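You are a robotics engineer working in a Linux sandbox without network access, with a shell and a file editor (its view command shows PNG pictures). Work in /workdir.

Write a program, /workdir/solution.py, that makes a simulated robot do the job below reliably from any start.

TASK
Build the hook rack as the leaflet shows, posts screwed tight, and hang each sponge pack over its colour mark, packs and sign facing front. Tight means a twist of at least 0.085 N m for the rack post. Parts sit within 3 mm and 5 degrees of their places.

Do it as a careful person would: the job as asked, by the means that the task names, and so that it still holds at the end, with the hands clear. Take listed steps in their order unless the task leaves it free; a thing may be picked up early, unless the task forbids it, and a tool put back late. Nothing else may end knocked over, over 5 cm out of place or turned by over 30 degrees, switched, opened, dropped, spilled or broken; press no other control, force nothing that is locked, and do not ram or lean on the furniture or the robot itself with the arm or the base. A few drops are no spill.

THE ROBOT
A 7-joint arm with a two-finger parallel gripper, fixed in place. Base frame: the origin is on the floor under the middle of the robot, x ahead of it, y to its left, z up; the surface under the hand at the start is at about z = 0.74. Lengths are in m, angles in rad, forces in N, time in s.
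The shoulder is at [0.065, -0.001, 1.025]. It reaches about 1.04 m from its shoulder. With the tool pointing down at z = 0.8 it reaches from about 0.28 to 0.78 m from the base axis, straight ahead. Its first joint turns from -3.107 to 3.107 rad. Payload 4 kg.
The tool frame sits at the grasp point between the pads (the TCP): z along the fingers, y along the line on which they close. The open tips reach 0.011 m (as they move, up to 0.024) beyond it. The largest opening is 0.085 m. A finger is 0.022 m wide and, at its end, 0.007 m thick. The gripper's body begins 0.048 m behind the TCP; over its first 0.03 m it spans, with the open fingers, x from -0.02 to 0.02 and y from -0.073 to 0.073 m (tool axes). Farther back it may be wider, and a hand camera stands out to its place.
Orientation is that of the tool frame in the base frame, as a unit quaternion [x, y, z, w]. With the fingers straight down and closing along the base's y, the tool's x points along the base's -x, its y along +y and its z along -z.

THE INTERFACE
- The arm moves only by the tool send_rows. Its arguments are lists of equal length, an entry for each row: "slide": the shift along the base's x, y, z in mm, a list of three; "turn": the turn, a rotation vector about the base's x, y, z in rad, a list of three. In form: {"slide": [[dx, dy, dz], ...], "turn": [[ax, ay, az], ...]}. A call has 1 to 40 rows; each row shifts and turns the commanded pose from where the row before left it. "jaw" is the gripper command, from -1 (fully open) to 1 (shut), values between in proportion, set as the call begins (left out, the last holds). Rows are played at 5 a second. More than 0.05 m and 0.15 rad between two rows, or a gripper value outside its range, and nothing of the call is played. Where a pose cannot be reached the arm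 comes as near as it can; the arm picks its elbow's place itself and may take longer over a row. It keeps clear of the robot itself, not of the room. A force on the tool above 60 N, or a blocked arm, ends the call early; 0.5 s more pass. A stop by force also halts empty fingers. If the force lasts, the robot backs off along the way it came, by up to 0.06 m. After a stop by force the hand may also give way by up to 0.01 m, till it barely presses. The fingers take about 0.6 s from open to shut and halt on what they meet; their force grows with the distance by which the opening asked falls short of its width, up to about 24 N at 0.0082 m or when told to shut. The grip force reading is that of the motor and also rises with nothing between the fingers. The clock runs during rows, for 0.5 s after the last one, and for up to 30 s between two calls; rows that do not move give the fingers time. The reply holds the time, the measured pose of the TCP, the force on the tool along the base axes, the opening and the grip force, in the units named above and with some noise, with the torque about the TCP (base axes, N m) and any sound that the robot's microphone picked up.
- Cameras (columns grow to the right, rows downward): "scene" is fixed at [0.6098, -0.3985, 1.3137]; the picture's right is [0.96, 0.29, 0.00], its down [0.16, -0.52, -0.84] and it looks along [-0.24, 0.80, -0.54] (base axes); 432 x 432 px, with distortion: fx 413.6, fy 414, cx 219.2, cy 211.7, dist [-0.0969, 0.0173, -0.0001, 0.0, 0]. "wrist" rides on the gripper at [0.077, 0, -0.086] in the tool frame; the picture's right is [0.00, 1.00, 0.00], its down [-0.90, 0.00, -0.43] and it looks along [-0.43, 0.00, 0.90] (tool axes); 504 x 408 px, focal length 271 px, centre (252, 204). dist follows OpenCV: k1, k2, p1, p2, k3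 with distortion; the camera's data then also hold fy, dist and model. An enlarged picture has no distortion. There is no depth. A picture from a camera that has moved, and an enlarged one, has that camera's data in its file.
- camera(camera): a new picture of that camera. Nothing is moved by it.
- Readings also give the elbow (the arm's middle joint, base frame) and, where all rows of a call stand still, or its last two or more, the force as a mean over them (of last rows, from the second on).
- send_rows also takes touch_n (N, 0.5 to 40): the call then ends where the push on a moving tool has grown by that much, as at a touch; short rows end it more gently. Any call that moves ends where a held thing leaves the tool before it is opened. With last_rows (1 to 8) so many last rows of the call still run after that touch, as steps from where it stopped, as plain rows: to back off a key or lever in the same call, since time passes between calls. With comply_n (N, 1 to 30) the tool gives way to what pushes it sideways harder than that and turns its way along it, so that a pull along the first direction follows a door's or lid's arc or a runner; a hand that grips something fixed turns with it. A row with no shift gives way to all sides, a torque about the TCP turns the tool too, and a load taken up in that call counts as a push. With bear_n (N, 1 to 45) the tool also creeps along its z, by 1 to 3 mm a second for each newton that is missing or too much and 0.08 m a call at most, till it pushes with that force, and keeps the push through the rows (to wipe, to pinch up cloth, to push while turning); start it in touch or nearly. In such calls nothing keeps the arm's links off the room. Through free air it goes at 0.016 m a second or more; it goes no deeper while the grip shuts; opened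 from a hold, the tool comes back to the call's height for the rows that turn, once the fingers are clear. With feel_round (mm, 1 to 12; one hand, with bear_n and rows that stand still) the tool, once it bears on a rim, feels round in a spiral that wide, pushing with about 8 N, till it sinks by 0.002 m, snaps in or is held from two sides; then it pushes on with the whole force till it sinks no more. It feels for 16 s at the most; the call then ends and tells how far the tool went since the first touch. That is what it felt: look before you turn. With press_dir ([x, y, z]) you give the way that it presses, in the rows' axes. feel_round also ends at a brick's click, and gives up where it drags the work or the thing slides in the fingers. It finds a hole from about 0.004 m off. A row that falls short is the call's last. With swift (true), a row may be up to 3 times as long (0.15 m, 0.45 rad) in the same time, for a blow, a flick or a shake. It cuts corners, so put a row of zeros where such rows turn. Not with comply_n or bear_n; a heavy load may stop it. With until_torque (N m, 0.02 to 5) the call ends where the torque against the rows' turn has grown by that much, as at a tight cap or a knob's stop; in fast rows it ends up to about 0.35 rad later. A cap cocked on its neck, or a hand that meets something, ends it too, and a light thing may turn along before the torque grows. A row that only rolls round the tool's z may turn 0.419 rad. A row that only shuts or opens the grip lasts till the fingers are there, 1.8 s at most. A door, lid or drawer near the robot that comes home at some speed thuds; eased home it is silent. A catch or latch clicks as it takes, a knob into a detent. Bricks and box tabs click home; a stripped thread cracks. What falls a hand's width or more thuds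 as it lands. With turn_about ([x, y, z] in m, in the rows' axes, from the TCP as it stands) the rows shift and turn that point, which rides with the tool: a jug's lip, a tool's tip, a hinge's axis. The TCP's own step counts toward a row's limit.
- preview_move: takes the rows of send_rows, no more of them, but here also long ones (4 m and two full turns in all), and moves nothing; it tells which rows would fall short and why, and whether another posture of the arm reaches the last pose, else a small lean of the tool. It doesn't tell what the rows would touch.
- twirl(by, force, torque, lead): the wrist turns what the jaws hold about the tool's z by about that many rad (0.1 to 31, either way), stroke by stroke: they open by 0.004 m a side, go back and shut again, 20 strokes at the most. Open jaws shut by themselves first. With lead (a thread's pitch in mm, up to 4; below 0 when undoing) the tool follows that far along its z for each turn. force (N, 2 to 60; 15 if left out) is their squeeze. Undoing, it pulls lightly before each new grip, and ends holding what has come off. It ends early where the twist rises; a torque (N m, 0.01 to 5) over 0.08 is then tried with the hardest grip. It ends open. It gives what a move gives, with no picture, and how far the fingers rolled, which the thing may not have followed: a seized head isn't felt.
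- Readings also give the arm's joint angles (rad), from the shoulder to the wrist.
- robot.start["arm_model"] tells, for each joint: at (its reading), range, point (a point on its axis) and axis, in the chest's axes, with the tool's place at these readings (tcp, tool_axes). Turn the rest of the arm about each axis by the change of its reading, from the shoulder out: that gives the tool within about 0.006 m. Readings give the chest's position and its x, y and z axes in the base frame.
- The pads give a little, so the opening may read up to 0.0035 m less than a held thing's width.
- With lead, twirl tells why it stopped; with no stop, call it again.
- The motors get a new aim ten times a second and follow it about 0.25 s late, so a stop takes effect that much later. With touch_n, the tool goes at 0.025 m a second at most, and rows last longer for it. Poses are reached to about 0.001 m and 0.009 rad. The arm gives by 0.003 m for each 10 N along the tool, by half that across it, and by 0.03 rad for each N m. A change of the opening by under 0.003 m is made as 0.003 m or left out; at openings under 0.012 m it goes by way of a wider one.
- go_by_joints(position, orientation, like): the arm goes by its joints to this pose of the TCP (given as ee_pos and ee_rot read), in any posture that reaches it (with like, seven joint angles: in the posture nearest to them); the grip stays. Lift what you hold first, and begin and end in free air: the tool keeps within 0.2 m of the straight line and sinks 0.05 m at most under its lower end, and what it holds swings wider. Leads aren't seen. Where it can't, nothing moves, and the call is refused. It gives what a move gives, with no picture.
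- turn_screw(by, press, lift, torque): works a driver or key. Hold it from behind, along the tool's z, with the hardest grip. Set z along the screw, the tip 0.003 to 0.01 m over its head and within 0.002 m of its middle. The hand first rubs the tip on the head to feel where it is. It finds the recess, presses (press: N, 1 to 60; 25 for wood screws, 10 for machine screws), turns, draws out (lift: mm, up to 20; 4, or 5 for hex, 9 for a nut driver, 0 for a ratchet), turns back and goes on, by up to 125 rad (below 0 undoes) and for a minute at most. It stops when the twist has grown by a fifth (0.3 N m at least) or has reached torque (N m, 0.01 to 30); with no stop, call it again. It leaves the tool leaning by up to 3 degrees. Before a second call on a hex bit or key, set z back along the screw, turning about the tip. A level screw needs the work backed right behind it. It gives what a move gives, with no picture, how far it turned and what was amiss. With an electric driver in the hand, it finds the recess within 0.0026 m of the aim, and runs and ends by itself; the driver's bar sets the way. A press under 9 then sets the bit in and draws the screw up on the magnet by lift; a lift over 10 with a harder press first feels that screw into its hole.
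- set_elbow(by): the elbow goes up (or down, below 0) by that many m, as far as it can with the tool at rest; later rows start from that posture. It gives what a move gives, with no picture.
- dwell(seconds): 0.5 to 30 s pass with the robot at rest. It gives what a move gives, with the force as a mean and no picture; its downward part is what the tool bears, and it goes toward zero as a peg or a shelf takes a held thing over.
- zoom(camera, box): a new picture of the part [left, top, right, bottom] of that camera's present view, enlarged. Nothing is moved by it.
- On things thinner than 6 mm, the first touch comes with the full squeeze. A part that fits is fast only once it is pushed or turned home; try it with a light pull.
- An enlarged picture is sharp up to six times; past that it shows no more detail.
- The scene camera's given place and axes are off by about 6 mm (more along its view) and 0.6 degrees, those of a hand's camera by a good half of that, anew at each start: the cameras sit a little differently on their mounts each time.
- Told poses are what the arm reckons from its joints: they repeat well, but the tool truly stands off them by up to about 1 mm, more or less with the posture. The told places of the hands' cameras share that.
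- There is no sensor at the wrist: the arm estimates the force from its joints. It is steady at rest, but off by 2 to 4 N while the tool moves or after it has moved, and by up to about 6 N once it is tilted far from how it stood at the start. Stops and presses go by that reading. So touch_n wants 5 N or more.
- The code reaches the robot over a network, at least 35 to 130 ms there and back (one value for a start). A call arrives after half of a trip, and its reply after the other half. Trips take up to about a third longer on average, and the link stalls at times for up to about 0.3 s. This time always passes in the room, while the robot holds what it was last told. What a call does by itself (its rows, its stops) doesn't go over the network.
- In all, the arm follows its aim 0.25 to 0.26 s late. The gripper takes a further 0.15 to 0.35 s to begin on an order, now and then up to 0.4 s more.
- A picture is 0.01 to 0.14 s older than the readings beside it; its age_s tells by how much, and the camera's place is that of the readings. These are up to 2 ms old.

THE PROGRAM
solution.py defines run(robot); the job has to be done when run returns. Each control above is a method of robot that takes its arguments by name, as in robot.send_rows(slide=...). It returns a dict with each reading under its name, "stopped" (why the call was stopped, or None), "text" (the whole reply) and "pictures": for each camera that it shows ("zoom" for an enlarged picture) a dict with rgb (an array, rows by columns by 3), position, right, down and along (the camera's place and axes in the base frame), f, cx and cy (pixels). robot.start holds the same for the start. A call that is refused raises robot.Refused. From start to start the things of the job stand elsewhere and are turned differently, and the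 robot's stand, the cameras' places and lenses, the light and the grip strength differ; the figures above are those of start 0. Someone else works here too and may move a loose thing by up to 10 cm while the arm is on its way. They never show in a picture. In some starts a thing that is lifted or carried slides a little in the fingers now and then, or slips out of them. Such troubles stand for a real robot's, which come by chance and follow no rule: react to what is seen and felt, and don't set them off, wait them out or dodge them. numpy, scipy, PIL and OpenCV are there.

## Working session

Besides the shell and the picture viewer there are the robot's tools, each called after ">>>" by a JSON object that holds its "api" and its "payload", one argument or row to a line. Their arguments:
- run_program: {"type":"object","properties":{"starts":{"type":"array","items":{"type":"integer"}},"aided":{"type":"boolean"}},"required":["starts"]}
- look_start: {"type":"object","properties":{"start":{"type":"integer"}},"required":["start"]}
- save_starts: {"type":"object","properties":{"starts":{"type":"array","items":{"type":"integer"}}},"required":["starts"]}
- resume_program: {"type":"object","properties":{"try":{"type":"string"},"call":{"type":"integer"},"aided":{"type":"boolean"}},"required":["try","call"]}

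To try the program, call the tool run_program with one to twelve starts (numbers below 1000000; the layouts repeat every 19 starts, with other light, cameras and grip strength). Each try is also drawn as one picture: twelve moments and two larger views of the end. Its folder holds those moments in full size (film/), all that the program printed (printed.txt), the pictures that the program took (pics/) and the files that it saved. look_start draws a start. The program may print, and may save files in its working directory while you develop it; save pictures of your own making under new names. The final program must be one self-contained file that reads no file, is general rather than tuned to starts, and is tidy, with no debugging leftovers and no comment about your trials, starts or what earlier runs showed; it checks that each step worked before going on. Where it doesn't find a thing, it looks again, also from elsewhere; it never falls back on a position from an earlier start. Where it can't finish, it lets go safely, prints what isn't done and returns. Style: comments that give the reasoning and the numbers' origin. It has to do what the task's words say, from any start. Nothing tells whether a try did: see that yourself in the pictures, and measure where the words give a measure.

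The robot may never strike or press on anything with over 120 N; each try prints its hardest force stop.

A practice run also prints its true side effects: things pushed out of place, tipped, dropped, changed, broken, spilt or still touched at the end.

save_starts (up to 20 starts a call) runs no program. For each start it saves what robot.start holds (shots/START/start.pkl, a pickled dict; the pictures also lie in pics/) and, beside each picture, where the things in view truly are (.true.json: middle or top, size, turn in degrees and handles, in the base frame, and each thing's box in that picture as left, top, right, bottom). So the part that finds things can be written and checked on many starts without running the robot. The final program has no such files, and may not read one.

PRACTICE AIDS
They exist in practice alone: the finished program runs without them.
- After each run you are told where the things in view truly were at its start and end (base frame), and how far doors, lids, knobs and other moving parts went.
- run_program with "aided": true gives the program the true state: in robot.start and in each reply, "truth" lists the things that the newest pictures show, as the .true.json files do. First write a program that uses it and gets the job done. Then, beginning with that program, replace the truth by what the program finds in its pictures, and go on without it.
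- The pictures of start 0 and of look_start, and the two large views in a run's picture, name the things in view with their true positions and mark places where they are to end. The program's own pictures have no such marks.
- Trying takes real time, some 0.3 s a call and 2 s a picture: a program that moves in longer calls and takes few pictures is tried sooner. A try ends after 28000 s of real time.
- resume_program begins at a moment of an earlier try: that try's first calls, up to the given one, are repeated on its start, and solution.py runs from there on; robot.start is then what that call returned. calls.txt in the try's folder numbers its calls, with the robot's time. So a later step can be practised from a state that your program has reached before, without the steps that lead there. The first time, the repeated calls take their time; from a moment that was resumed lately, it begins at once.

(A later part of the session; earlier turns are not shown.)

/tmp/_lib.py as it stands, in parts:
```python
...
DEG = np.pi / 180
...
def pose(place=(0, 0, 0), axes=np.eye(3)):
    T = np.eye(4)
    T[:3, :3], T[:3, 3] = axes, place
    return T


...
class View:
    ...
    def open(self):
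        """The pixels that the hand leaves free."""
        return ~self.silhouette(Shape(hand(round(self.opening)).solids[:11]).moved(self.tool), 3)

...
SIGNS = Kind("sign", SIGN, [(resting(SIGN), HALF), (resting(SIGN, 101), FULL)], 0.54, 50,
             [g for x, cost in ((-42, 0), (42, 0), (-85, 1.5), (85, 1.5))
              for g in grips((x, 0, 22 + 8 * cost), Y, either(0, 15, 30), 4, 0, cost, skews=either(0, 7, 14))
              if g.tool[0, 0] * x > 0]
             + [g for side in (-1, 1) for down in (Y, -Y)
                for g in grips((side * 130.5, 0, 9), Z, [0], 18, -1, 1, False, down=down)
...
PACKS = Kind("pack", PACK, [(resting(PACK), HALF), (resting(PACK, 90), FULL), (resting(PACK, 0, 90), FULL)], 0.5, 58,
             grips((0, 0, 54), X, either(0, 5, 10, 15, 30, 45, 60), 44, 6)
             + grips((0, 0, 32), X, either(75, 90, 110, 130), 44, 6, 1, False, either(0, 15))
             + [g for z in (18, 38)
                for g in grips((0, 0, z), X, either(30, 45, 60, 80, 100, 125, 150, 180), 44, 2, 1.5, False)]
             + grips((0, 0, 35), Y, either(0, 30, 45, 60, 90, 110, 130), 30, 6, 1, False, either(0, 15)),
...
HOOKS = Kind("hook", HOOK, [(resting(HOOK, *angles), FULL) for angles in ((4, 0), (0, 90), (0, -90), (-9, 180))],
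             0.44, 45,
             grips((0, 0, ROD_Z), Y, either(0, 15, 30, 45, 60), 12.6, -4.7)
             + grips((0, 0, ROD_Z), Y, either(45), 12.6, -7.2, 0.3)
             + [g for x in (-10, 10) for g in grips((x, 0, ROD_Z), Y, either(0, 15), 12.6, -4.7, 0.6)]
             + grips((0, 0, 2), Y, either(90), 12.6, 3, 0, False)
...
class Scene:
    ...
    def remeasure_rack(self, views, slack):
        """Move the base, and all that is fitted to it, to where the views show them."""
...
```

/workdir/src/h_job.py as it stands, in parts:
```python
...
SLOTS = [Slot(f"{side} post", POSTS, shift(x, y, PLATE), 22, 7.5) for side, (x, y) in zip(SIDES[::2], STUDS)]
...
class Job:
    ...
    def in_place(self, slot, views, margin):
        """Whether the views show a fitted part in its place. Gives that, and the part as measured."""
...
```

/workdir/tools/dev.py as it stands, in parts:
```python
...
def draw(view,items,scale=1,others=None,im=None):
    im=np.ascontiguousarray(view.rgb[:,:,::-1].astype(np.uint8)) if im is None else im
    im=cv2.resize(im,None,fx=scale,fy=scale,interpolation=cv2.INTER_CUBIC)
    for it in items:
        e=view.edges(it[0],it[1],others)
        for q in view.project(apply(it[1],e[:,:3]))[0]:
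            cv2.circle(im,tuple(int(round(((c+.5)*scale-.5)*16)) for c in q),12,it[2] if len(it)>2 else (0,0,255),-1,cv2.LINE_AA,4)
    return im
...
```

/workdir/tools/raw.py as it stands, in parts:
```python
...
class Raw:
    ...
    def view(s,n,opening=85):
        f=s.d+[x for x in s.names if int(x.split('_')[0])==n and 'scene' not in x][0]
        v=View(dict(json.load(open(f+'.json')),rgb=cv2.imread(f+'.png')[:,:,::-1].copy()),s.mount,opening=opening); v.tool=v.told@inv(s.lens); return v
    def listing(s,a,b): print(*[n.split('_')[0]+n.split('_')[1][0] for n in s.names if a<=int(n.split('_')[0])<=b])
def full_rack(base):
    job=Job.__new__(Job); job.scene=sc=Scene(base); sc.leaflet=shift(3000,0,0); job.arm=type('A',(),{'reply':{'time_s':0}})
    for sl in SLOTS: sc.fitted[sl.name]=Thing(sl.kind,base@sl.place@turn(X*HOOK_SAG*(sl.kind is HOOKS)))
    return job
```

```bash
cd /workdir && cat src/h_job.py src/i_run.py
```

```text
# ---------------------------------------------------------------- the job

class Slot:
    """A place in the rack for one part, which comes down into it from a height.

    The part is in once it is no more than slack short of its place. hook is the slot of what a pack hangs on.
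    """

    def __init__(self, name, kind, place, height, slack, hook=None):
        self.name, self.kind, self.place, self.height, self.slack, self.hook = name, kind, place, height, slack, hook
        self.offers = PACK_OFFERS if kind is PACKS else OFFERS


# Where a part won't go on, it is offered again this far aside (mm, mm, degrees), as the fits are close.
OFFERS = [shift(x, y) @ turn(Z * yaw * DEG) for x, y, yaw in (
    (0, 0, 0), (0, 0.8, 0), (0, -0.8, 0), (1.3, 0, 0), (-1.3, 0, 0), (0, 0, 0.5), (0, 0, -0.5),
    (0, 1.8, 0), (0, -1.8, 0))]
# For a pack its hook is taken to dip and swivel by these degrees more than it was seen to.
PACK_OFFERS = [turn((dip * DEG, 0, yaw * DEG))
               for dip, yaw in ((0.4, 0), (2.4, 0), (-1.6, 0), (0.4, 2), (0.4, -2), (4.4, 0))]
BAR_Y, BAR_Z = STUDS[0][1], PLATE + SHOULDER + 0.5
HOOKS_Z = BAR_Z + NOTCH_FLOOR + ROD_Z
SIDES = ("left", "middle", "right")
PACK_Y = -34.0  # the leaflet's view from above has the packs this far in front of the bar
# In the leaflet's order. Each part starts about 10 mm above whatever it goes onto.
# A post sinks onto its stud only as far as the thread's start, about 5 mm above the plate.
SLOTS = [Slot(f"{side} post", POSTS, shift(x, y, PLATE), 22, 7.5) for side, (x, y) in zip(SIDES[::2], STUDS)]
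SLOTS += [Slot("bar", BARS, shift(0, BAR_Y, BAR_Z), 47, 5)]
SLOTS += [Slot(f"{side} hook", HOOKS, shift(x, BAR_Y, BAR_Z + NOTCH_FLOOR), 32, 2.2) for side, x in zip(SIDES, MARKS)]
SLOTS += [Slot(f"{side} pack", PACKS, hook.place @ shift(0, PACK_Y, ROD_Z - 6 - HOLE_Z), 0, 4, hook)
          for side, hook in zip(SIDES, SLOTS[-3:])]
SLOTS += [Slot("sign", SIGNS, shift(0, BAR_Y, BAR_Z + BAR_HEIGHT), 29, 6)]
HOOK_SAG = 3 * DEG  # the play of its saddle lets a hook dip by this much
LEVELLING = [grip for x in (-35, 35) for grip in grips((x, 0, 6), Y, [0], 6, 0)]  # on the bar, between the hooks
DRAW = 2.5      # the rings' play of 0.7 mm, and what the arm gives under about 3 N
OVERTILT = DEG  # about what the pads give under the packs' leverage
PRESS = 14      # N: with what a part is pushed home; the pads hold about twice that
SHOVING = 8     # the opening with which a part is pushed: a broad front, with no gap for a hook's saddle
RELEASE = 8     # how much wider than a part the fingers open to let it go
TWIST = 0.15    # N m: well over the 0.085 asked for, as the wrist only estimates it; about what the pads hold
REACH = 695     # how far from its first axis the arm can hold a post upright over a stud
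SETBACKS = 8    # the job is given up after so many in a row


class Job:
    def __init__(self, robot):
        self.robot, self.arm = robot, Arm(robot)
        self.scene, self.mark_colours, self.surveyed = None, None, False
        self.home = None  # where the base stood at first
        self.held, self.grip, self.hold = None, None, None  # the part, how it is held, its pose in the tool
        self.setbacks = 0

    # ------------------------------------------------------------ getting about

    def body(self):
        shape = hand(round(self.arm.opening))
        return shape + self.held.kind.shape.moved(self.hold) if self.held else shape

    def play(self, poses, **options):
        stopped = self.arm.play(poses, **options)
        if stopped:
            raise Trouble(f"the arm stopped: {stopped}")

    def move(self, goal, speed=20, **options):
        self.play(glide(self.arm.tool, goal, speed), **options)

    def ways(self, start, goal, clear, lent=0.4):
        """Clear ways up, across and down between two poses, the lowest first, as the arguments for each leg's glide.

        A part is rather carried round things than high over them, as long as it stays over the table.
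        """
        arm = self.arm

        def raised(T, height, upright):
            T = pose((*T[:2, 3], max(T[2, 3], height)), tool_axes(tool_yaw(T)) if upright else T[:3, :3])
            return T if arm.strain(T) < 1.5 else arm.within_reach(T, T[:3, 3])

        lowest, halfway = max(start[2, 3], goal[2, 3]), (start + goal)[:3, 3] / 2
        aside = unit(np.cross((goal - start)[:3, 3], Z))
        bows = [by * aside for by in (0, 50, -50, 100, -100, 150, -150)
                if by == 0 or self.held and self.scene.on_table(halfway + by * aside)]
        for height, upright in [(0, False), *itertools.product(np.arange(lowest, max(lowest, 1100) + 90, 30), (0, 1))]:
            up, over = (raised(T, height, upright) if height else T for T in (start, goal))
            rise, fall = glide(start, up, 25), glide(over, goal, 25)
            spin = wrap(tool_yaw(over) - tool_yaw(up))
            turns = [(spin, 0), (spin - np.copysign(FULL, spin), 0), (spin, FULL), (spin, -FULL)]
            for turning, bow in itertools.product(turns, bows) if clear(rise + fall) else []:
                across = glide(up, over, 25, *turning, bow)
                if arm.can_follow(rise + across + fall, lent) and clear(across):
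                    yield [(start, up), (up, over, *turning, bow), (over, goal)]

    def exits(self, T, clear):
        """For a hand that is under something: poses back along its fingers, or aside, from which it can rise."""
        near = [T @ shift(z=-back) for back in (60, 120, 180)]
        near += [pose(by * heading(angle)) @ T for by in (40, 80, 130) for angle in np.arange(12) * FULL / 12]
        return list(itertools.islice((E for E in near if self.arm.strain(E) < np.inf
                                      and clear(glide(T, E, 15) + glide(E, shift(z=150) @ E, 25))), 2))

    def clear_way(self, goal, hazards=NOTHING):
        """The lowest way to a pose that passes well clear of everything, and of some further points; or None.

        If it can, it also leaves room for the held part to slide or swing down in the fingers.
        """
        here, body = self.arm.tool, self.body()
        points = np.vstack([self.scene.obstacles(self.held), hazards]) if self.scene else NOTHING
        ends = [(T[:3, 3], min(8, clearance(points, body, T) - 1.5)) for T in (here, goal)]
        if ends[1][1] < -0.5:
            return None

        def roomy(T):
            # Near its ends a way may be as tight as they are.
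            wanted = min(20, *(room + max(0, np.linalg.norm(T[:3, 3] - end) - 90) / 4 for end, room in ends))
            lower = min(sag, *(np.linalg.norm(T[:2, 3] - end[:2]) for end, _ in ends))
            return clearance(points, body, T) >= wanted and all(
                clearance(points, self.held.kind.shape, shift(z=-by) @ T @ self.hold) > 2
                for by in np.arange(lower, 10, -15))

        def clear(poses):
            return all(map(roomy, poses))

        for lent, sag in itertools.product((0, 0.4), (self.held.kind.sag, 0) if self.held else (0,)):
            for legs in self.ways(here, goal, clear, lent):
                return legs
        for start, end in list(itertools.product(*([T, *self.exits(T, clear)] for T in (here, goal))))[1:]:
            for legs in self.ways(start, end, clear):
                return [(here, start), *legs, (end, goal)]
        return None

    def travel(self, goal, hazards=NOTHING):
        """Go to a pose by a clear way. An empty arm whose joints have got stuck on it unwinds and goes again."""
        arm = self.arm
        for again in (False, True):
            if (again or arm.flipped) and not self.held:
                LOG('flipped', arm.reply['joint angles'])
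                arm.unwind()
            legs = self.clear_way(goal, hazards) or len(hazards) and self.clear_way(goal)
            if not legs:
                raise Trouble("there is no clear way for the hand")
            self.play([T for a, b, *more in legs for T in glide(a, b, 30 if self.held else 45, *more)])
            arm.raise_elbow()
            if self.held or arm.at(goal, 30, 0.3):
                return
            LOG('missed', (arm.tool - goal)[:3, 3], rotvec(arm.tool @ inv(goal)), arm.reply['joint angles'])

    def reach(self, goal):
        """Travel to a pose that has to be met closely."""
        arm = self.arm
        self.travel(goal)
        if not arm.at(goal, 2, 0.04):  # as when it set out pressing on something
            self.move(goal, 8, touch_n=10)
        if not arm.at(goal, 4, 0.04):
            LOG('missed', (arm.tool - goal)[:3, 3], rotvec(arm.tool @ inv(goal)), arm.reply['joint angles'])
            raise Trouble("the arm fell short of a pose")

    def look_from(self, point, out, aside, up, pitch=15, yaw=0):
        """Bring the camera to a place given from a point, as the robot faces it.

        If there is no room or reach for that, it goes higher, and then nearer to the robot. The fingers
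        open out of the picture only there, as they may not have the room where the hand comes from.
        """
        arm, hazards = self.arm, self.scene.hazards()
        azimuth, points = bearing(point - arm.shoulder), np.vstack([self.scene.obstacles(), hazards])
        for nearer, more in itertools.product((0, 70, 140, 210), range(0, 200, 20)):
            eye = point + (out - nearer) * heading(azimuth) + aside * heading(azimuth + HALF / 2) + (up + more) * Z
            T = arm.viewpoint(eye, azimuth + yaw * DEG, pitch)
            if arm.strain(T) < np.inf and clearance(points, hand(85), T) > 25:
                break
        else:
            raise Trouble("no room to look from")
        self.travel(T, hazards)
        if arm.opening < 80:
            arm.jaws(85)

    def round_the_rack(self):
        """Bring the camera to three places over the rack, one after the other."""
        for aside in (-110, 0, 110):
            yield self.look_from(apply(self.scene.base, (0, 0, BAR_Z - 20)), -90, aside, 230, 32)

    # ------------------------------------------------------------ finding things

    def prepare(self):
        """Find the base, calibrate the camera on it, and survey the table."""
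        arm = self.arm
        start = arm.azimuth(arm.tool)
        arm.unwind()
        arm.jaws(85)
        for radius, swing in itertools.product((520, 620, 430), (-20, -40, 0, -60, 20, -80, 40, 60)):
            azimuth = start + swing * DEG
            self.travel(arm.viewpoint(arm.shoulder * [1, 1, 0] + radius * heading(azimuth) + 1180 * Z, azimuth, 22))
            base = find_base(arm.picture())
            if base is not None:
                break
        else:
            raise Trouble("the base is nowhere to be seen")
        self.scene = scene = Scene(base)
        views, close = [], []
        # From this high the hand clears the posts, and on the robot's side it clears the leaflet.
        marks = apply(base, np.vstack(BASE.drawn)[:, :3])
        for out, aside, pitch, yaw in ((-130, 0, 25, 0), (-20, 150, 0, 80), (-20, -90, 35, 80), (60, 0, 0, 0),
                                       (-20, -150, 0, -80), (-20, 90, 35, -80)):
            self.look_from(marks.mean(0), out, aside, 320, pitch, yaw)
            views.append(arm.picture())
            close.append(arm.close_up(marks))
        fingers = arm.close_up(apply(arm.tool, Shape(pads(arm.opening)).corners))
        arm.mount, scene.base, score = calibrate(close, fingers, base)
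        LOG('mount', arm.mount[:3, 3], rotvec(arm.mount) * 1000, desc(scene.base), score)
        if score < 0.5:
            raise Trouble("the camera's calibration doesn't fit")
        for view in views:
            view.remount(arm.mount)
        self.home = scene.base[:3, 3].copy()
        scene.table_colour = table_colour(views, scene.base)
        self.mark_colours = [hue(views, apply(scene.base, circle((x, MARK_Y, PLATE), 6)[:, :3])) for x in MARKS]
        self.survey(views)
        self.surveyed = True

    def survey(self, views=(), shift_by=0):
        """Look over the whole table; shift_by moves the viewpoints, to see past what hid something."""
        scene, views = self.scene, list(views)
        centre = scene.base[:3, 3]
        for out, aside, pitch in ((20, 280, 18), (20, 0, 18), (20, -280, 18),
                                  (-190, -260, 20), (-190, 0, 15), (-190, 260, 20)):
            self.look_from(centre, out + shift_by / 2, aside + shift_by, 400, pitch)
            views.append(self.arm.mosaic())
        middle = pose((*centre[:2], TABLE)) @ turn(Z * bearing(centre - self.arm.shoulder)) @ shift(x=-30)
        half = (340, 520)
        if scene.leaflet is None:
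            field = Field(views, middle, half, scene.table_colour, 4)
            field.explain(BASE, scene.base, flat=True)
            guess = field.search(LEAFLET_FOOT, turn(-Z * 135 * DEG), 1, HALF / 2)[0]  # it faces the robot
            scene.leaflet = fit(LEAFLET_FOOT, guess, views, (5, 5, 0.5, 0.3, 0.3, 2), (4, 2, 1))[0]
        field = scene.take_stock(views, middle, half)
        scene.clutter = field.clutter()
        if scene.complete and not any(thing.doubtful for thing in scene.loose):
            scene.strangers = scene.clutter
        scene.note_ground(field.grid[field.top])

    def find_rack(self):
        """Look for the base again after it has moved."""
        arm, scene, views = self.arm, self.scene, []
        for aside in (-110, 110):
            self.look_from(scene.base[:3, 3], -60, aside, 400)
            views.append(arm.picture())
        for base in (B for B in map(find_base, views) if B is not None):
            scene.move_rack(pose((*base[:2, 3], scene.base[2, 3])) @ turn(Z * bearing(base[:3, 0])))
        scene.remeasure_rack(views, 3)
        self.survey(views)

    def close_ups(self, thing, extra=False):
        """Whole and enlarged pictures of a thing, from its left and right."""
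        arm, whole, close = self.arm, [], []
        side = np.sign(np.cross(thing.middle - arm.shoulder, arm.tool[:3, 3] - thing.middle)[2]) or 1
        for out, aside, pitch in [(-60, 90 * side, 15), (-60, -90 * side, 15)] + [(90, 0, 0)] * extra:
            self.look_from(thing.middle, out, aside, 220, pitch)
            whole.append(arm.picture())
            close.append(arm.close_up(thing.solid.corners))
        return whole, close

    def face(self, thing, views):
        """Tell a part's front from its back; if these views don't, by looking squarely at its faces."""
        arm, others = self.arm, self.scene.others(thing)
        thing.read_print(views, others)
        normal = apply(turn(-Z * bearing(thing.middle - arm.shoulder)), thing.pose[:3, 1])
        for out, aside, _ in sorted([170 * normal, -170 * normal], key=lambda v: v[0]):
            if not thing.faced:
                self.look_from(thing.middle, out, aside, 220, 15 - out / 7)
                thing.read_print([arm.close_up(thing.solid.corners)], others)

    def candidates(self, slot):
        """The loose parts that could go into a slot: first one that is at it, then upright and plain ones."""
< truncated lines 273-743 >
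...by about a degree in 4 mm at most.
        far = np.sign((scene.base[:3, 3] - arm.shoulder) @ scene.base[:3, 1])
        goals = [scene.base @ turn(Z * yaw * DEG / 2) @ shift(y=-far * way) @ turn(Z * yaw * DEG / 2)
                 for way in range(5, 48) for yaw in sorted(range(-12, 13), key=abs) if abs(yaw) < way / 4 + 1]
        # If that is near enough, it stays within 5 cm of where it stood.
        goal = min(goals, key=lambda B: max(self.farthest_stud(B), REACH - 30)
                   + 23 * (np.linalg.norm(B[:3, 3] - self.home) > 48))
        for _ in range(4):
            self.clear_round(apply(goal, BASE.cloud), 12)
        if scene.neighbour(apply(goal, BASE.cloud), 3, None):
            raise Trouble("a part lies in the base's way")
        arm.jaws(70)
        points = scene.obstacles()
        tips = (0, far * (BASE.corners[:, 1].max() + 11), 3)  # half a finger's width behind the edge
        tools = [pose(tips, frame(turn(X * far * lean * DEG)[:3, :3] @ -Z, side * X)) @ shift(z=-fingertip(70))
                 for lean in (0, 6, 12, 18) for side in (1, -1)]
        behind = scene.base @ shift(y=far * 8)
        tool = min(tools, key=lambda T: arm.strain(shift(z=30) @ behind @ T) + abs(arm.posture(behind @ T)[3]) / 5
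                   + 9 * (clearance(points, hand(70), behind @ T) < 1))
        self.reach(shift(z=30) @ behind @ tool)
        self.move(behind @ tool, 4, touch_n=8)
        # It takes up to 20 N to slide the base.
        arm.play(glide(arm.tool, scene.base @ tool, 3) + glide(scene.base @ tool, goal @ tool, 3), touch_n=36)
        scene.adrift = True
        # The robot may take the base for a held thing that is leaving the fingers. That stop is no fault.
        arm.move(pose(far * 6 * goal[:3, 1]) @ arm.tool, 4)
        arm.move(shift(z=30) @ arm.tool, 10)
        self.find_rack()
        if self.farthest_stud(scene.base) > REACH:
            raise Trouble("the base is still too far away")

    def install(self, slot):
        scene = self.scene
        # A hook lies loose on the bar, so it may have moved since it was fitted.
        if slot.hook and not self.check(slot.hook, self.close_ups(scene.fitted[slot.hook.name])[1], 1.6):
            raise Trouble(f"the {slot.hook.name} is no longer in its place")
        for _ in range(10):
            thing = self.locate(slot)
            # A part that is on already, but not in its place, needs only the route's last step.
            first = -2 if self.nearly_in(thing, slot) else 0
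            route = self.route(slot)[first:]
            here, *way = (apply(P, thing.kind.shape.cloud[::4]) for P in [thing.pose, *route])
            if self.clear_round(np.vstack(way), 4, thing):  # another part lies in its way
                continue
            due = slot is self.undone()[0]  # else hooks have come off to get at it, and go on again first
            plan = due and self.plan(thing, [route], True)
            if plan:
                break
            # It may have to be set down better, or the hand may be hemmed in at either end.
            if self.park(thing, self.fitting_grips(thing, route)):
                if not due:
                    return
            elif not (self.uncover(thing) or self.clear_round(here, 60, thing)
                      or self.clear_round(np.vstack(way), 30, thing) or self.shove(thing)
                      or self.clear_round(here, 140, thing)):
                raise Trouble(f"there is no way to grip the {thing.kind.name}")
        else:
            raise Trouble(f"no grip takes the {thing.kind.name} to its place")
        grip, start, route = plan
        spin = inv(self.route(slot)[-1]) @ route[-1]
        self.pick(thing, grip, start)
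        if first:
            self.follow(route[:1], 14)
        else:
            self.carry(route[0])
        self.insert(slot, first, spin)
        self.let_go()
        scene.loose.remove(thing)
        thing.pose, scene.fitted[slot.name] = self.route(slot)[-1], thing
        whole, close = self.close_ups(thing, extra=slot.kind.long)  # views from along an edge don't tell its height
        scene.remeasure_rack(whole, 2)
        if not self.check(slot, close):
            raise Trouble(f"the {slot.name} isn't in its place")

    def insert(self, slot, first, spin):
        """Bring the held part from the start of its route into its slot."""
        arm = self.arm

        def short_of(P):
            if not self.holding():
                return 0.0  # it may well have dropped into its place, which the check will show
            if slot.kind.long and arm.opening > self.grip.width + 1.2:
                return np.inf  # it levers the fingers apart: a ring has run down beside its pin
            felt = np.linalg.norm((arm.tool @ offered - P)[:3, 3])
            if slot.kind is POSTS and felt < slot.slack:
                return felt  # it is pushed along its length, so unlike the others it can't have swung aside
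            hold = self.hold
            self.measure_hold(in_rack=True)
            if self.hold is hold and not first:
                return np.inf  # it wasn't recognised, so it has struck something and swung far
            seen = np.linalg.norm((arm.tool @ self.hold - P)[:3, 3])
            # If the sign's far ring stands on its pin, the near one swings down as though all had slid home.
            return max(felt, seen) if slot.kind is SIGNS else seen

        for offer in slot.offers:
            view = self.measure_hold(in_rack=bool(first))
            self.scene.remeasure_rack([view, arm.picture()], 1)
            route = [P @ spin for P in self.route(slot, offer)[first:]]
            offered, passed = self.hold, self.follow(route)
            short = short_of(route[-1])
            LOG('short', round(short, 2), np.linalg.norm((arm.tool - route[-1] @ inv(self.hold))[:3, 3]).round(2), arm.force, arm.opening)
            # One that is on but rubs is pushed home, and rings always are.
            if (slot.kind.long or short > slot.slack) and short < slot.height - 15 and self.holding():
                self.follow([shift(z=-3) @ route[-1]], PRESS)
                short = short_of(route[-1])
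                LOG('pushed', round(short, 2), arm.force, arm.opening)
            if short < slot.slack and (slot.kind is not POSTS or self.screw(shift(z=short) @ route[-1])):
                return
            arm.play(passed[::-1])
        raise Trouble(f"the {slot.name} won't go on")

    def level_bar(self):
        """Right the bar, which the packs have tipped by the play of its rings, some 4 degrees.

        The fingers reach down past the sign, square the bar between their pads and draw it to the
        front. That takes up the play, so the rings lean on the pins and can't tip again.
        """
        arm, scene = self.arm, self.scene
        bar, gap = scene.fitted["bar"], 22
        points = scene.obstacles(bar)
        tool = min((bar.pose @ grip.tool for grip in LEVELLING),
                   key=lambda T: arm.strain(T) + abs(arm.posture(T)[3]) / 5
                   + 9 * (clearance(points, hand(gap), T) < 1.5))
        above = shift(z=80) @ tool  # the sign's top is 70 mm above the bar's foot
        above = arm.within_reach(above, apply(above, Z * fingertip(gap)))
        arm.jaws(gap)
        self.reach(above)
        self.move(tool, 5, touch_n=8)
        arm.jaws(0)
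        F, width = arm.force @ scene.base[:3, :3], arm.opening  #DBG
        past_square = turn(-scene.base[:3, 0] * OVERTILT, bar.pose[:3, 3])
        self.move(pose(-DRAW * scene.base[:3, 1]) @ past_square @ tool, 1.5)
        LOG('level', F.round(1), (arm.force @ scene.base[:3, :3]).round(1), width, arm.opening)
        arm.jaws(gap)
        self.move(tool, 5)
        self.move(above, 8)

    def screw(self, P):
        """Screw down the held post, which stands on its stud at that pose. Tells whether it came tight."""
        arm = self.arm
        start = arm.tool  #DBG
        if self.by_pin() or angle_between(arm.tool[:3, 2], -Z) > 2.5 * DEG:  # the hand has to turn about its axis
            arm.jaws(self.grip.gap)
            self.move(P @ self.grip.tool, 4, touch_n=8)
            self.hold = inv(self.grip.tool)
            LOG('regrip')
        # The thread has about four turns, so the second call should end it. If not, the pads slip a little early.
        for twist in (TWIST, TWIST, 0.87 * TWIST, 0.75 * TWIST):
            stopped = arm.note(self.robot.twirl(by=31, force=20, torque=twist, lead=1.25))
            LOG("twirl", arm.reply["time_s"], round(start[2, 3] - arm.tool[2, 3], 2), arm.reply["torque"], arm.reply["text"].split("chest axes")[1][54:].replace("\n", "; "))
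            if stopped:
                return True
        arm.jaws(0)
        return False

    def in_place(self, slot, views, margin):
        """Whether the views show a fitted part in its place. Gives that, and the part as measured."""
        scene, thing = self.scene, self.scene.fitted[slot.name]
        place = scene.base @ slot.place @ turn(X * HOOK_SAG * (slot.kind is HOOKS))
        others = scene.others(thing)
        fits = [thing.remeasured(views, others, closely=True)]
        if slot.kind.long:  # one ring may have missed, and stand on its pin (4 degrees) or beside it (3 degrees)
            missed = [thing.pose @ turn(angles * DEG, x * X) for x, _ in STUDS
                      for angles in (np.sign(x) * 4 * Y, 3 * Z, -3 * Z)]
            fits += [Thing(slot.kind, T).remeasured(views, others, leaning=True) for T in missed]
        now = max(fits, key=lambda found: found.score + 0.03 * (found is fits[0]))
        off = now.middle - apply(place, slot.kind.middle)
        turned = (angle_between(now.pose[:3, 2], Z) if slot.kind is POSTS
                  else np.linalg.norm(rotvec(inv(place) @ now.pose)))
        D = inv(place) @ now.pose  #DBG
        LOG('CHECK', slot.name, off @ place[:3, :3], rotvec(D) / DEG, round(np.linalg.norm(off), 1), round(now.score, 2), self.arm.reply['time_s'])
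        # A little inside the 3 mm and 5 degrees that are allowed. Heights are harder to measure from above.
        return (now.score > 0.8 * slot.kind.sure / margin and np.hypot(*off[:2]) < 2.6 * margin
                and abs(off[2]) < 3 * margin and turned < 4.4 * DEG * margin), now

    def check(self, slot, views, margin=1.0):
        """Measure a fitted part. If a second look also shows it out of place, it counts as loose again."""
        scene, thing = self.scene, self.scene.fitted[slot.name]
        hangs = slot.kind in (HOOKS, PACKS)
        # Bar and sign have been felt to sit on their pins, whose play is finer than what pictures tell.
        margin = 2.0 if slot.kind.long else max(margin, 1.2 * (slot.kind is POSTS))
        good, now = self.in_place(slot, views, margin)
        if not good:
            good, now = self.in_place(slot, self.close_ups(thing, extra=True)[1], margin)
        if hangs or not good:
            thing.pose, thing.score = now.pose, now.score
        if not good:
            scene.loose.append(scene.fitted.pop(slot.name))
        return good

    def inspect(self):
        """Look the finished rack over, as later steps may have upset earlier ones."""
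        scene = self.scene
        corners = np.vstack([thing.solid.corners for thing in scene.fitted.values()])
        views = [self.arm.close_up(corners) for _ in self.round_the_rack()]
        scene.remeasure_rack(views, 1)
        # The parts now hide each other, so they are measured less finely than when they were fitted.
        # Posts and bar hardly show at all, but what they carry vouches for them.
        upset = [slot.name for slot in SLOTS if slot.kind not in (POSTS, BARS)
                 and not self.check(slot, views, 1.25 if slot.kind is PACKS else 1.6)]
        if upset:
            if "sign" in scene.fitted:  # it may be in the way, and it goes on last again
                scene.loose.append(scene.fitted.pop("sign"))
            raise Trouble(f"no longer in place: {', '.join(upset)}")

    def finish(self):
        """Level the bar and look the rack over, until the hooks dip by clearly less than the 5 degrees allowed."""
        for limit in (4.0, 4.0, 4.3, 4.5):
            self.level_bar()
            self.inspect()
            dips = [np.arcsin(thing.pose[2, 1]) for thing in self.scene.fitted.values() if thing.kind is HOOKS]
            LOG('DIP', round(np.median(dips) / DEG, 2))
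            if np.median(dips) < limit * DEG:
                return
        raise Trouble("the hooks dip too far")

    def undone(self):
        return [slot for slot in SLOTS if not self.scene or slot.name not in self.scene.fitted]

    def build(self):
        """Do the job, starting afresh from the first open step after each setback. Tells whether it is done."""
        most, last = 0, self.setbacks  # the most parts that were fitted yet, and the count of setbacks by then
        while self.setbacks < last + SETBACKS:
            try:
                if self.setbacks:
                    self.free_hand()
                if not self.surveyed:
                    self.prepare()
                if self.scene.adrift:
                    self.find_rack()
                self.regain()
                if not self.scene.fitted and self.farthest_stud(self.scene.base) > REACH:
                    self.fetch_base()
                while self.undone():
                    SNAP(self, SLOTS.index(self.undone()[0]))
                    self.install(self.undone()[0])
                    if len(self.scene.fitted) > most:
                        most, last = len(self.scene.fitted), self.setbacks
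                self.finish()
                return True
            except (Trouble, self.robot.Refused, ValueError) as trouble:  # the last: too little was seen to go by
                LOG('TROUBLE', trouble, _tb.format_exc() if isinstance(trouble, ValueError) else [f.name for f in _tb.extract_tb(trouble.__traceback__)][1:])
                print("Setback:", trouble)
                self.setbacks += 4 if isinstance(trouble, Lost) else 1
        return False

    def give_up(self):
        """Let go and lift the hand clear. If no free place is found, a part is set down right where it is."""
        arm = self.arm
        with suppress(Trouble, self.robot.Refused, ValueError):
            self.free_hand()
        if self.holding():
            arm.move(shift(z=TABLE - arm.tool[2, 3]) @ arm.tool, 5, touch_n=5)
            arm.jaws(self.grip.width + RELEASE)
        arm.move(shift(z=max(0, HIGH - arm.tool[2, 3])) @ arm.tool, 5, touch_n=15)


def run(robot):
    job, done = Job(robot), False
    try:
        done = job.build()
    finally:
        if done:
            print("The rack is built, and every part was seen in its place.")
        else:
            job.give_up()
            print("Not done:", ", ".join(slot.name for slot in job.undone()) or "the last check of the rack")
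```

```bash
cd /workdir && cat tools/raw.py && cat tools/dev.py && ls -d runs/*058* 2>/dev/null; ls | head -30; grep -n "def remeasured" -A42 src/g_scene.py
```

```text
"""Pictures of a tidy run, with the camera calibrated as the program did."""
exec(open('/workdir/tools/dev.py').read())
class Raw:
    def __init__(s,run,base):
        s.d=f'/workdir/runs/{run}/pics/'; s.names=sorted((os.path.basename(f)[:-4] for f in glob.glob(s.d+'*.png')),key=lambda n:int(n.split('_')[0]))
        j=json.load(open(s.d+'000_wrist.json')); s.mount=np.eye(4)
        s.lens=pose((77,0,-86),frame(np.array([-0.4348,0,0.9005]),np.array([-0.9005,0,-0.4348])))
        z=[n for n in s.names if 'zoom' in n][:7]; V=[s.view(int(n.split('_')[0])) for n in z]
        s.mount,s.base,sc=calibrate(V[:6],V[6],pose((*base[:2],TABLE))@turn(Z*base[2]*DEG)); print('cal',s.mount[:3,3],desc(s.base),sc)
    def view(s,n,opening=85):
        f=s.d+[x for x in s.names if int(x.split('_')[0])==n and 'scene' not in x][0]
        v=View(dict(json.load(open(f+'.json')),rgb=cv2.imread(f+'.png')[:,:,::-1].copy()),s.mount,opening=opening); v.tool=v.told@inv(s.lens); return v
    def listing(s,a,b): print(*[n.split('_')[0]+n.split('_')[1][0] for n in s.names if a<=int(n.split('_')[0])<=b])
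def full_rack(base):
    job=Job.__new__(Job); job.scene=sc=Scene(base); sc.leaflet=shift(3000,0,0); job.arm=type('A',(),{'reply':{'time_s':0}})
    for sl in SLOTS: sc.fitted[sl.name]=Thing(sl.kind,base@sl.place@turn(X*HOOK_SAG*(sl.kind is HOOKS)))
    return job
import sys,os,glob,pickle,json,time
sys.path.insert(0,'/workdir/tools')
_src=''.join(open(f).read() for f in sorted(glob.glob('/workdir/src/[a-y]_*.py')))
open('/tmp/_lib.py','w').write(_src)
exec(compile(_src,'/tmp/_lib.py','exec'))
from mont import mont
np.set_printoptions(precision=2,suppress=True,linewidth=170)
def load(f): return pickle.load(open(f,'rb'))
def draw(view,items,scale=1,others=None,im=None):
    im=np.ascontiguousarray(view.rgb[:,:,::-1].astype(np.uint8)) if im is None else im
    im=cv2.resize(im,None,fx=scale,fy=scale,interpolation=cv2.INTER_CUBIC)
    for it in items:
        e=view.edges(it[0],it[1],others)
        for q in view.project(apply(it[1],e[:,:3]))[0]:
            cv2.circle(im,tuple(int(round(((c+.5)*scale-.5)*16)) for c in q),12,it[2] if len(it)>2 else (0,0,255),-1,cv2.LINE_AA,4)
    return im
def desc(T):
    return f"{T[:3,3]} yaw {bearing(T[:3,0])/DEG:.2f} z{T[:3,2].round(3)}"
def dataset(s,run='006'):
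    d=load(f'/workdir/runs/{run}_start{s}/data.pkl')
    V={}
    for v in d['views']:
        w=View(v['pic'],tool=v['tool'],opening=v['opening']); V.setdefault(v['tag'],[]).append(w)
    tr={}
    for t in d['start']['truth']+[t for v in d['views'] for t in (v['truth'] or [])]: tr[(t['name'],tuple(t['centre']))]=t
    return V,list(tr.values())
STARTS=(14,0,1,3,5,6,16,17,18)
def kept(run,n):
    d=load(f'/workdir/runs/{run}/v{n:04d}.pkl'); p=dict(d['pic'],rgb=cv2.imdecode(d['jpg'],1))
    return View(p,d['mount'],d['tool'],d['opening'])
def views_of(run,lo,hi,big=None):
    out=[]
    for f in sorted(glob.glob(f'/workdir/runs/{run}/v*.pkl')):
        n=int(f[-8:-4])
        if lo<=n<=hi:
            v=kept(run,n); v.n=n
            if big is None or (v.rgb.shape[1]>600)==big: out.append(v)
    return out
def crop(v,p,r=70,size=400,items=()):
    q=v.project(np.array(p,float))[0].round().astype(int); k=size/(2*r)
    im=np.pad(v.rgb[:,:,::-1].astype(np.uint8),((600,600),(600,600),(0,0)))
    q=np.clip(q,-500,1100)
    im=cv2.resize(im[q[1]+600-r:q[1]+600+r,q[0]+600-r:q[0]+600+r],(size,size),interpolation=cv2.INTER_CUBIC)
    for it in items:
        for u in v.project(apply(it[1],v.edges(it[0],it[1])[:,:3]))[0]:
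            cv2.circle(im,tuple(int(round(((c+.5)*k-.5)*16)) for c in u-q+r),10,it[2] if len(it)>2 else (0,0,255),-1,cv2.LINE_AA,4)
    return im
runs/058_start132
runs/058_start133
runs/058_start134
runs/058_start135
runs/058_start147
runs/058_start166
cal0.npy
cal17.npy
pics
runs
shots
solution.py
src
start0
tools
view
179:    def remeasured(self, views, others, closely=False, leaning=False):
180-        """The part as these views show it.
181-
182-        From afar only a hook is taken to lean on things, unless told. A close look also tries the part
183-        further along its length, since a long part's edges match nearly as well when it has been shifted.
184-        """
185-        free = 6 if closely or leaning or self.kind is HOOKS else 1
186-        length = np.eye(3)[np.ptp(self.kind.shape.corners, axis=0).argmax()]
187-        guesses = [self.pose @ pose(d * length) for d in ((0, -6, 6, -12, 12) if closely else (0,))]
188-        if closely and self.kind.long:
189-            further = [self.pose @ shift(x) for x in range(-130, 131, 5)]
190-            guesses += sorted(further, key=lambda T: -match(self.kind.shape, T, views, others, 2))[:3]
191-        now = Thing(self.kind, *best_fit(self.kind.shape, guesses, views, (3, 3, free, free, free, 3),
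192-                                         (6, 3, 1.5, 0.7)[not leaning:], others, jolts=25 * closely))
193-        # Any two long edges side by side match the bar. But it is dark, with 0.6 of the table's brightness at most.
194-        if self.kind is BARS and now.brightness(views, others) > 0.75:
195-            now.score /= 3
196-        return now
197-
198-    def brightness(self, views, others):
199-        """How bright a long part is, compared with what lies on both sides of it."""
200-        points, aside = apply(self.pose, self.kind.shape.cloud[::9]), 30 * unit(np.cross(self.pose[:3, 0], Z))
201-        on, beside = (np.concatenate([view.colours(p[None])[0, view.shows(p, hiding)].max(1) for view in views])
202-                      for p, hiding in ((points, others), (np.vstack([points + aside, points - aside]), None)))
203-        return np.median(on) / (np.median(beside) + 1) if len(on) and len(beside) else 1.0
204-
205-    def read_print(self, views, others):
206-        """Turn the pose so that the print is on its front, if the views make that plain."""
207-        evidence = 0.0
208-        for view, side in itertools.product(views, (1, -1)):
209-            points = apply(self.pose, np.array(self.kind.front) * [1, side, 1])
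210-            squarely = -side * self.pose[:3, 1] @ unit(view.eye - self.middle)
211-            if squarely > 0.25 and view.shows(points.reshape(-1, 3), others).all():
212-                rgb = view.colours(points) + 1
213-                pale, coloured = (1 - rgb.min(2) / rgb.max(2)).mean(1)
214-                evidence += side * squarely * np.clip(0.65 - pale / coloured, -0.35, 0.35)
215-        self.faced = abs(evidence) > 0.08  # a square view of one face is worth 0.35
216-        if self.faced and evidence < 0:
217-            self.pose = self.pose @ turn(Z * HALF)
218-
219-    def read_notches(self, views, others):
220-        """Turn a bar's pose the right way up, which its outline hardly tells.
221-
```

```bash
cd /workdir && cat tools/judge.py; cat src/d_vision.py
```

```text
"""judge.py : reads a pasted 'truly, at the end' line from stdin and prints the parts in the base's frame."""
import re,sys,numpy as np
for line in sys.stdin:
    T=re.findall(r'([a-z\- ]+) middle \[([^\]]+)\], turned (-?[\d.]+)',line)
    if not T: continue
    T=[(n.strip(),1000*np.array(eval(p)),float(y)) for n,p,y in T]
    b=[t for t in T if t[0].endswith('base')][0]; a=np.radians(b[2]); R=np.array([[np.cos(a),np.sin(a),0],[-np.sin(a),np.cos(a),0],[0,0,1]])
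    print(*[f"{n.split()[-1]}{(R@(p-b[1])+[0,0,11]).round().astype(int).tolist()}y{(y-b[2]+180)%360-180:.0f}".replace(' ','') for n,p,y in T if n.split()[-1] in('post','bar','hook','pack','sign')])

# ---------------------------------------------------------------- measuring in pictures

class View:
    """A picture with its camera's pose, and the hand that stood in its way."""

    def __init__(self, picture, mount=np.eye(4), tool=None, opening=85):
        self.rgb = np.asarray(picture["rgb"], np.uint8)
        self.told = pose(1000 * np.array(picture["position"]),
                         frame(np.array(picture["along"]), np.array(picture["down"])))
        self.focal = picture["f"]
        self.centre = np.array([picture["cx"], picture["cy"]]) - 0.5
        self.tool, self.opening, self.blurs = tool, opening, {}
        self.remount(mount)

    def remount(self, mount):
        self.camera = self.told @ mount
        self.eye = self.camera[:3, 3]

    def narrowed(self, columns):
        """The same view with fewer pixels."""
        scale = columns / self.rgb.shape[1]
        cx, cy = (self.centre + 0.5) * scale
        picture = dict(rgb=cv2.resize(self.rgb, None, fx=scale, fy=scale, interpolation=cv2.INTER_AREA),
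                       position=self.eye / 1000, down=self.camera[:3, 1], along=self.camera[:3, 2],
                       f=self.focal * scale, cx=cx, cy=cy)
        return View(picture, tool=self.tool, opening=self.opening)

    def project(self, points):
        """Pixels, and depths along the view."""
        p = (points - self.eye) @ self.camera[:3, :3]
        depth = np.maximum(p[..., 2], 1.0)
        return self.centre + self.focal * p[..., :2] / depth[..., None], depth

    def contains(self, points, border=3):
        pixels, _ = self.project(points)
        return ((pixels > border) & (pixels < np.array(self.rgb.shape[1::-1]) - 1 - border)).all(-1)

    def rays(self, pixels=None):
        if pixels is None:
            pixels = np.dstack(np.meshgrid(*map(np.arange, self.rgb.shape[1::-1])))
        rays = np.concatenate([(pixels - self.centre) / self.focal, np.ones_like(pixels[..., :1])], -1)
        return unit(rays) @ self.camera[:3, :3].T

    def on_plane(self, pixels, height):
        rays = self.rays(pixels)
        return self.eye + rays * (height - self.eye[2]) / np.minimum(rays[..., 2:], -1e-3)

    def silhouette(self, shape, grow=0):
        """The pixels that a shape covers, with a rim of so many more."""
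        mask = np.zeros(self.rgb.shape[:2], np.uint8)
        for solid in shape.solids:
            pixels, depth = self.project(Shape([solid]).corners)
            if depth.min() > 1:
                cv2.fillConvexPoly(mask, cv2.convexHull(np.int32(np.clip(pixels.round(), -9999, 9999))), 1)
        return cv2.dilate(mask, np.ones((2 * grow + 1,) * 2)) > 0

    @cached_property
    def open(self):
        """The pixels that the hand leaves free."""
        return ~self.silhouette(Shape(hand(round(self.opening)).solids[:11]).moved(self.tool), 3)

    def colours(self, points, blur=0.0):
        """The colours at a two-dimensional array of points; blur is in pixels."""
        level = int(np.clip(np.round(np.log2(max(blur, 0.1) / 0.7)), -1, 3))
        if level not in self.blurs:
            self.blurs[level] = cv2.GaussianBlur(self.rgb, (0, 0), 0.7 * 2.0 ** level)
        pixels = self.project(points)[0].astype(np.float32)
        return np.float32(cv2.remap(self.blurs[level], pixels, None, cv2.INTER_LINEAR,
                                    borderMode=cv2.BORDER_REPLICATE))

    def shows(self, points, others=None):
        """Which points lie in the picture with neither the hand nor the other things before them."""
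        seen = self.contains(points)
        if self.tool is not None and seen.any():
            back = inv(self.tool)
            fingers = Shape(hand(round(self.opening)).solids[:12])
            seen[seen] = ~fingers.hides(apply(back, points[seen]), apply(back, self.eye), 1.0)
        if others is not None and seen.any():
            seen[seen] = ~others.hides(points[seen], self.eye, -0.3)
        return seen

    def edges(self, shape, T, others=None):
        """A shape's edges that show here, in the shape's own frame."""
        edges = shape.edges(apply(inv(T), self.eye))
        points = apply(T, edges[:, :3])
        side_on = np.linalg.norm(np.cross(edges[:, 3:] @ T[:3, :3].T, unit(points - self.eye)), axis=1)
        return edges[self.shows(points, others) & (side_on > 0.2)]

    def seek(self, edges, T, reach):
        """Look across each edge, within reach, for the picture's own edge.

        Gives the points, the directions searched, the offsets found, and their weights (0 to 1).
        """
        points, along = apply(T, edges[:, :3]), edges[:, 3:] @ T[:3, :3].T
        across = unit(np.cross(along, points - self.eye))
        pixel = np.median(self.project(points)[1]) / self.focal
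        reach = max(reach, 1.5 * pixel)
        offsets = np.linspace(-1.4, 1.4, 15) * reach
        step = offsets[1] - offsets[0]
        grid = points[:, None] + offsets[:, None] * across[:, None]
        # Three lines side by side average the grain away.
        profile = sum(self.colours(grid + side * max(step, pixel) * along[:, None], 0.6 * step / pixel)
                      for side in (-1.5, 0, 1.5)) / 3
        slope = np.linalg.norm(profile[:, 2:] - profile[:, :-2], axis=2) * max(1, 0.7 * pixel / step)
        left, mid, right = slope[:, :-2], slope[:, 1:-1], slope[:, 2:]
        peak = (mid >= left) & (mid > right)
        where = offsets[2:-2] + step * (right - left) / np.maximum(4 * mid - 2 * left - 2 * right, 1e-6) * peak
        # Faint edges of shiny parts must count nearly as much as their glaring highlights.
        merit = peak * mid ** 2 / (mid ** 2 + EDGE_CONTRAST ** 2) * np.exp(-(where / reach) ** 2)
        best = np.arange(len(points)), merit.argmax(1)
        return points, across, where[best], merit[best]

    def confirms(self, edges, T, reach):
        """How many of the edge samples the picture confirms, in place and in direction."""
        points, across, offset, weight = self.seek(edges, T, reach)
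        pixel = np.median(self.project(points)[1]) / self.focal
        ways = np.stack([across, np.cross(across, unit(points - self.eye))], 1) * max(pixel, reach * 0.43)
        points = (points + offset[:, None] * across)[:, None]
        slope = ((self.colours(points + ways, 0.7) - self.colours(points - ways, 0.7)) ** 2).sum(2)
        return weight @ ((slope[:, 0] - slope[:, 1]) / (slope.sum(1) + 1))


EDGE_CONTRAST = 10.0  # grey levels; grain stays under about a third of it


def stitch(a, b, c, d):
    """Four quarters (top row first) as one picture. Each has its own exposure, which the seams reveal."""
    seams = [(a[:, -1], b[:, 0]), (c[:, -1], d[:, 0]), (a[-1], c[0]), (b[-1], d[0])]
    steps = [np.median(np.log((q.sum(1) + 1.0) / (p.sum(1) + 1.0))) for p, q in seams]
    gains = np.exp(np.linalg.pinv([[1, -1, 0, 0], [0, 0, 1, -1], [1, 0, -1, 0], [0, 1, 0, -1]]) @ steps)
    a, b, c, d = (gain * tile for gain, tile in zip(gains, (a, b, c, d)))
    return np.uint8(np.clip(np.vstack([np.hstack([a, b]), np.hstack([c, d])]).round(), 0, 255))


def twist_rows(points, across, about):
    """How offsets across edges change with a small shift and a small turn about a point."""
    return np.hstack([across, np.cross(points - about, across)])


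def nudge(twist, about):
    return pose(twist[:3]) @ turn(twist[3:], about)


def fit(shape, T, views, slack, reaches=(4, 2, 1, 0.5), others=None, axes=np.eye(3), about=None):
    """Refine a pose on the edges in the views.

    slack tells how far the pose may be off: three shifts in mm and three turns in degrees, along
    the given axes, about the given point. Gives the pose and the share of edges that matched.
    """
    about = apply(T, shape.corners.mean(0)) if about is None else about
    scale = np.kron(np.eye(2), axes) * np.array(slack) * [1, 1, 1, DEG, DEG, DEG]
    start, state = T, np.zeros(6)
    for reach in reaches:
        seen = [(view, view.edges(shape, T, others)) for view in views]
        seen = [(view, edges) for view, edges in seen if len(edges) > 5]
        if not seen:
            return T, 0.0
        for _ in range(3):
            points, across, offset, weight = map(np.concatenate, zip(*[v.seek(e, T, reach) for v, e in seen]))
            rows = twist_rows(points, across, about + (scale @ state)[:3]) @ scale
            # Neighbouring samples err alike, so each counts as if it were off by the whole reach.
            weighted = rows.T * weight / max(reach, 0.7) ** 2
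            state += np.linalg.solve(weighted @ rows + np.eye(6), weighted @ offset - state)
            T = nudge(scale @ state, about) @ start
    return T, match(shape, T, views, others, min(0.7, 2 * reaches[-1]))


def best_fit(shape, guesses, *arguments, jolts=0):
    """The best fit from several guesses. The first is the likeliest, so the others must beat it clearly.

    Highlights and shadows run beside the true edges and may catch a fit; jolts of 3 mm shake it free.
    """
    fits = [fit(shape, T, *arguments) for T in guesses]
    T, score = fits[np.argmax([score + 0.03 * (i == 0) for i, (_, score) in enumerate(fits)])]
    size = np.repeat([3, 6 / np.ptp(shape.corners, axis=0).max()], 3)
    for jolt in np.random.default_rng(0).normal(size=(jolts, 6)) * size:
        other, better = fit(shape, nudge(jolt, apply(T, shape.corners.mean(0))) @ T, *arguments)
        if better > score + 0.015:
            T, score = other, better
    return T, score


def match(shape, T, views, others=None, reach=0.7):
    """The share of a shape's edges that the views confirm."""
    total, count = 0.0, 15
    for view in views:
        edges = view.edges(shape, T, others)
        if len(edges) > 5:
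            total += view.confirms(edges, T, reach)
            count += len(edges)
    return total / count
```

```bash
cd /workdir && cat > /tmp/dip.py <<'EOF'
exec(open('/workdir/tools/raw.py').read())
r=Raw('058_start134',(542,308,126))
r.listing(490,560)
job=full_rack(r.base)
V=[r.view(n) for n in (508,510,512)]
job.scene.remeasure_rack(V,1)
items=[]
for sl in SLOTS:
    if sl.kind in (HOOKS,PACKS,SIGNS):
        g,now=job.in_place(sl,V,1.6)
        print(sl.name,g,np.arcsin(now.pose[2,1])/DEG)
        if sl.kind is HOOKS: items.append((sl.kind.shape,now.pose))
ims=[draw(v,items,1) for v in V]
print([i.shape for i in ims])
cv2.imwrite('/workdir/view/dip134.png',np.hstack([cv2.resize(i,(640,int(640*i.shape[0]/i.shape[1]))) for i in ims]))
EOF
python3 /tmp/dip.py; sed -n 1,40p runs/058_start134/printed.txt
```

```text
cal [-0.51  1.3   4.78] [541.87 308.07 739.52] yaw 126.31 z[0. 0. 1.] 0.851425972121598
490z 492w 493z 495w 496z 508z 510z 512z 523z 525z 528z 540z 542z 544z 556z 558z 560z
rack [-0.5  -0.46 -0.25] 0.12 0.65 0.0
CHECK left hook [ 0.17 -0.69 -1.55] [ 1.61  0.34 -0.05] 1.7 0.45 0
left hook True 4.631849915536876
CHECK middle hook [-0.03 -0.57 -0.51] [ 1.48 -0.78  0.45] 0.8 0.43 0
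middle hook True 4.497776011022536
CHECK right hook [-0.51 -0.59 -0.44] [ 1.69 -1.03 -0.3 ] 0.9 0.44 0
right hook True 4.715670297891014
CHECK left pack [ 0.1  -0.21 -0.48] [-0.25  0.05 -0.18] 0.5 0.61 0
left pack True -0.22525328567423009
CHECK middle pack [-0.31 -0.61 -0.32] [-0.2   0.05  0.26] 0.8 0.62 0
middle pack True -0.1808490283618848
CHECK right pack [-0.36  0.26 -0.53] [ 0.26 -0.05 -0.17] 0.7 0.6 0
right pack True 0.2872923679038993
CHECK sign [ 0.12  0.02 -0.27] [ 0.11 -0.06 -0.02] 0.3 0.79 0
sign True 0.12988722707690867
[(408, 504, 3), (408, 504, 3), (408, 504, 3)]
Setback: the hooks dip too far
Setback: the hooks dip too far
Setback: the hooks dip too far
The rack is built, and every part was seen in its place.
```

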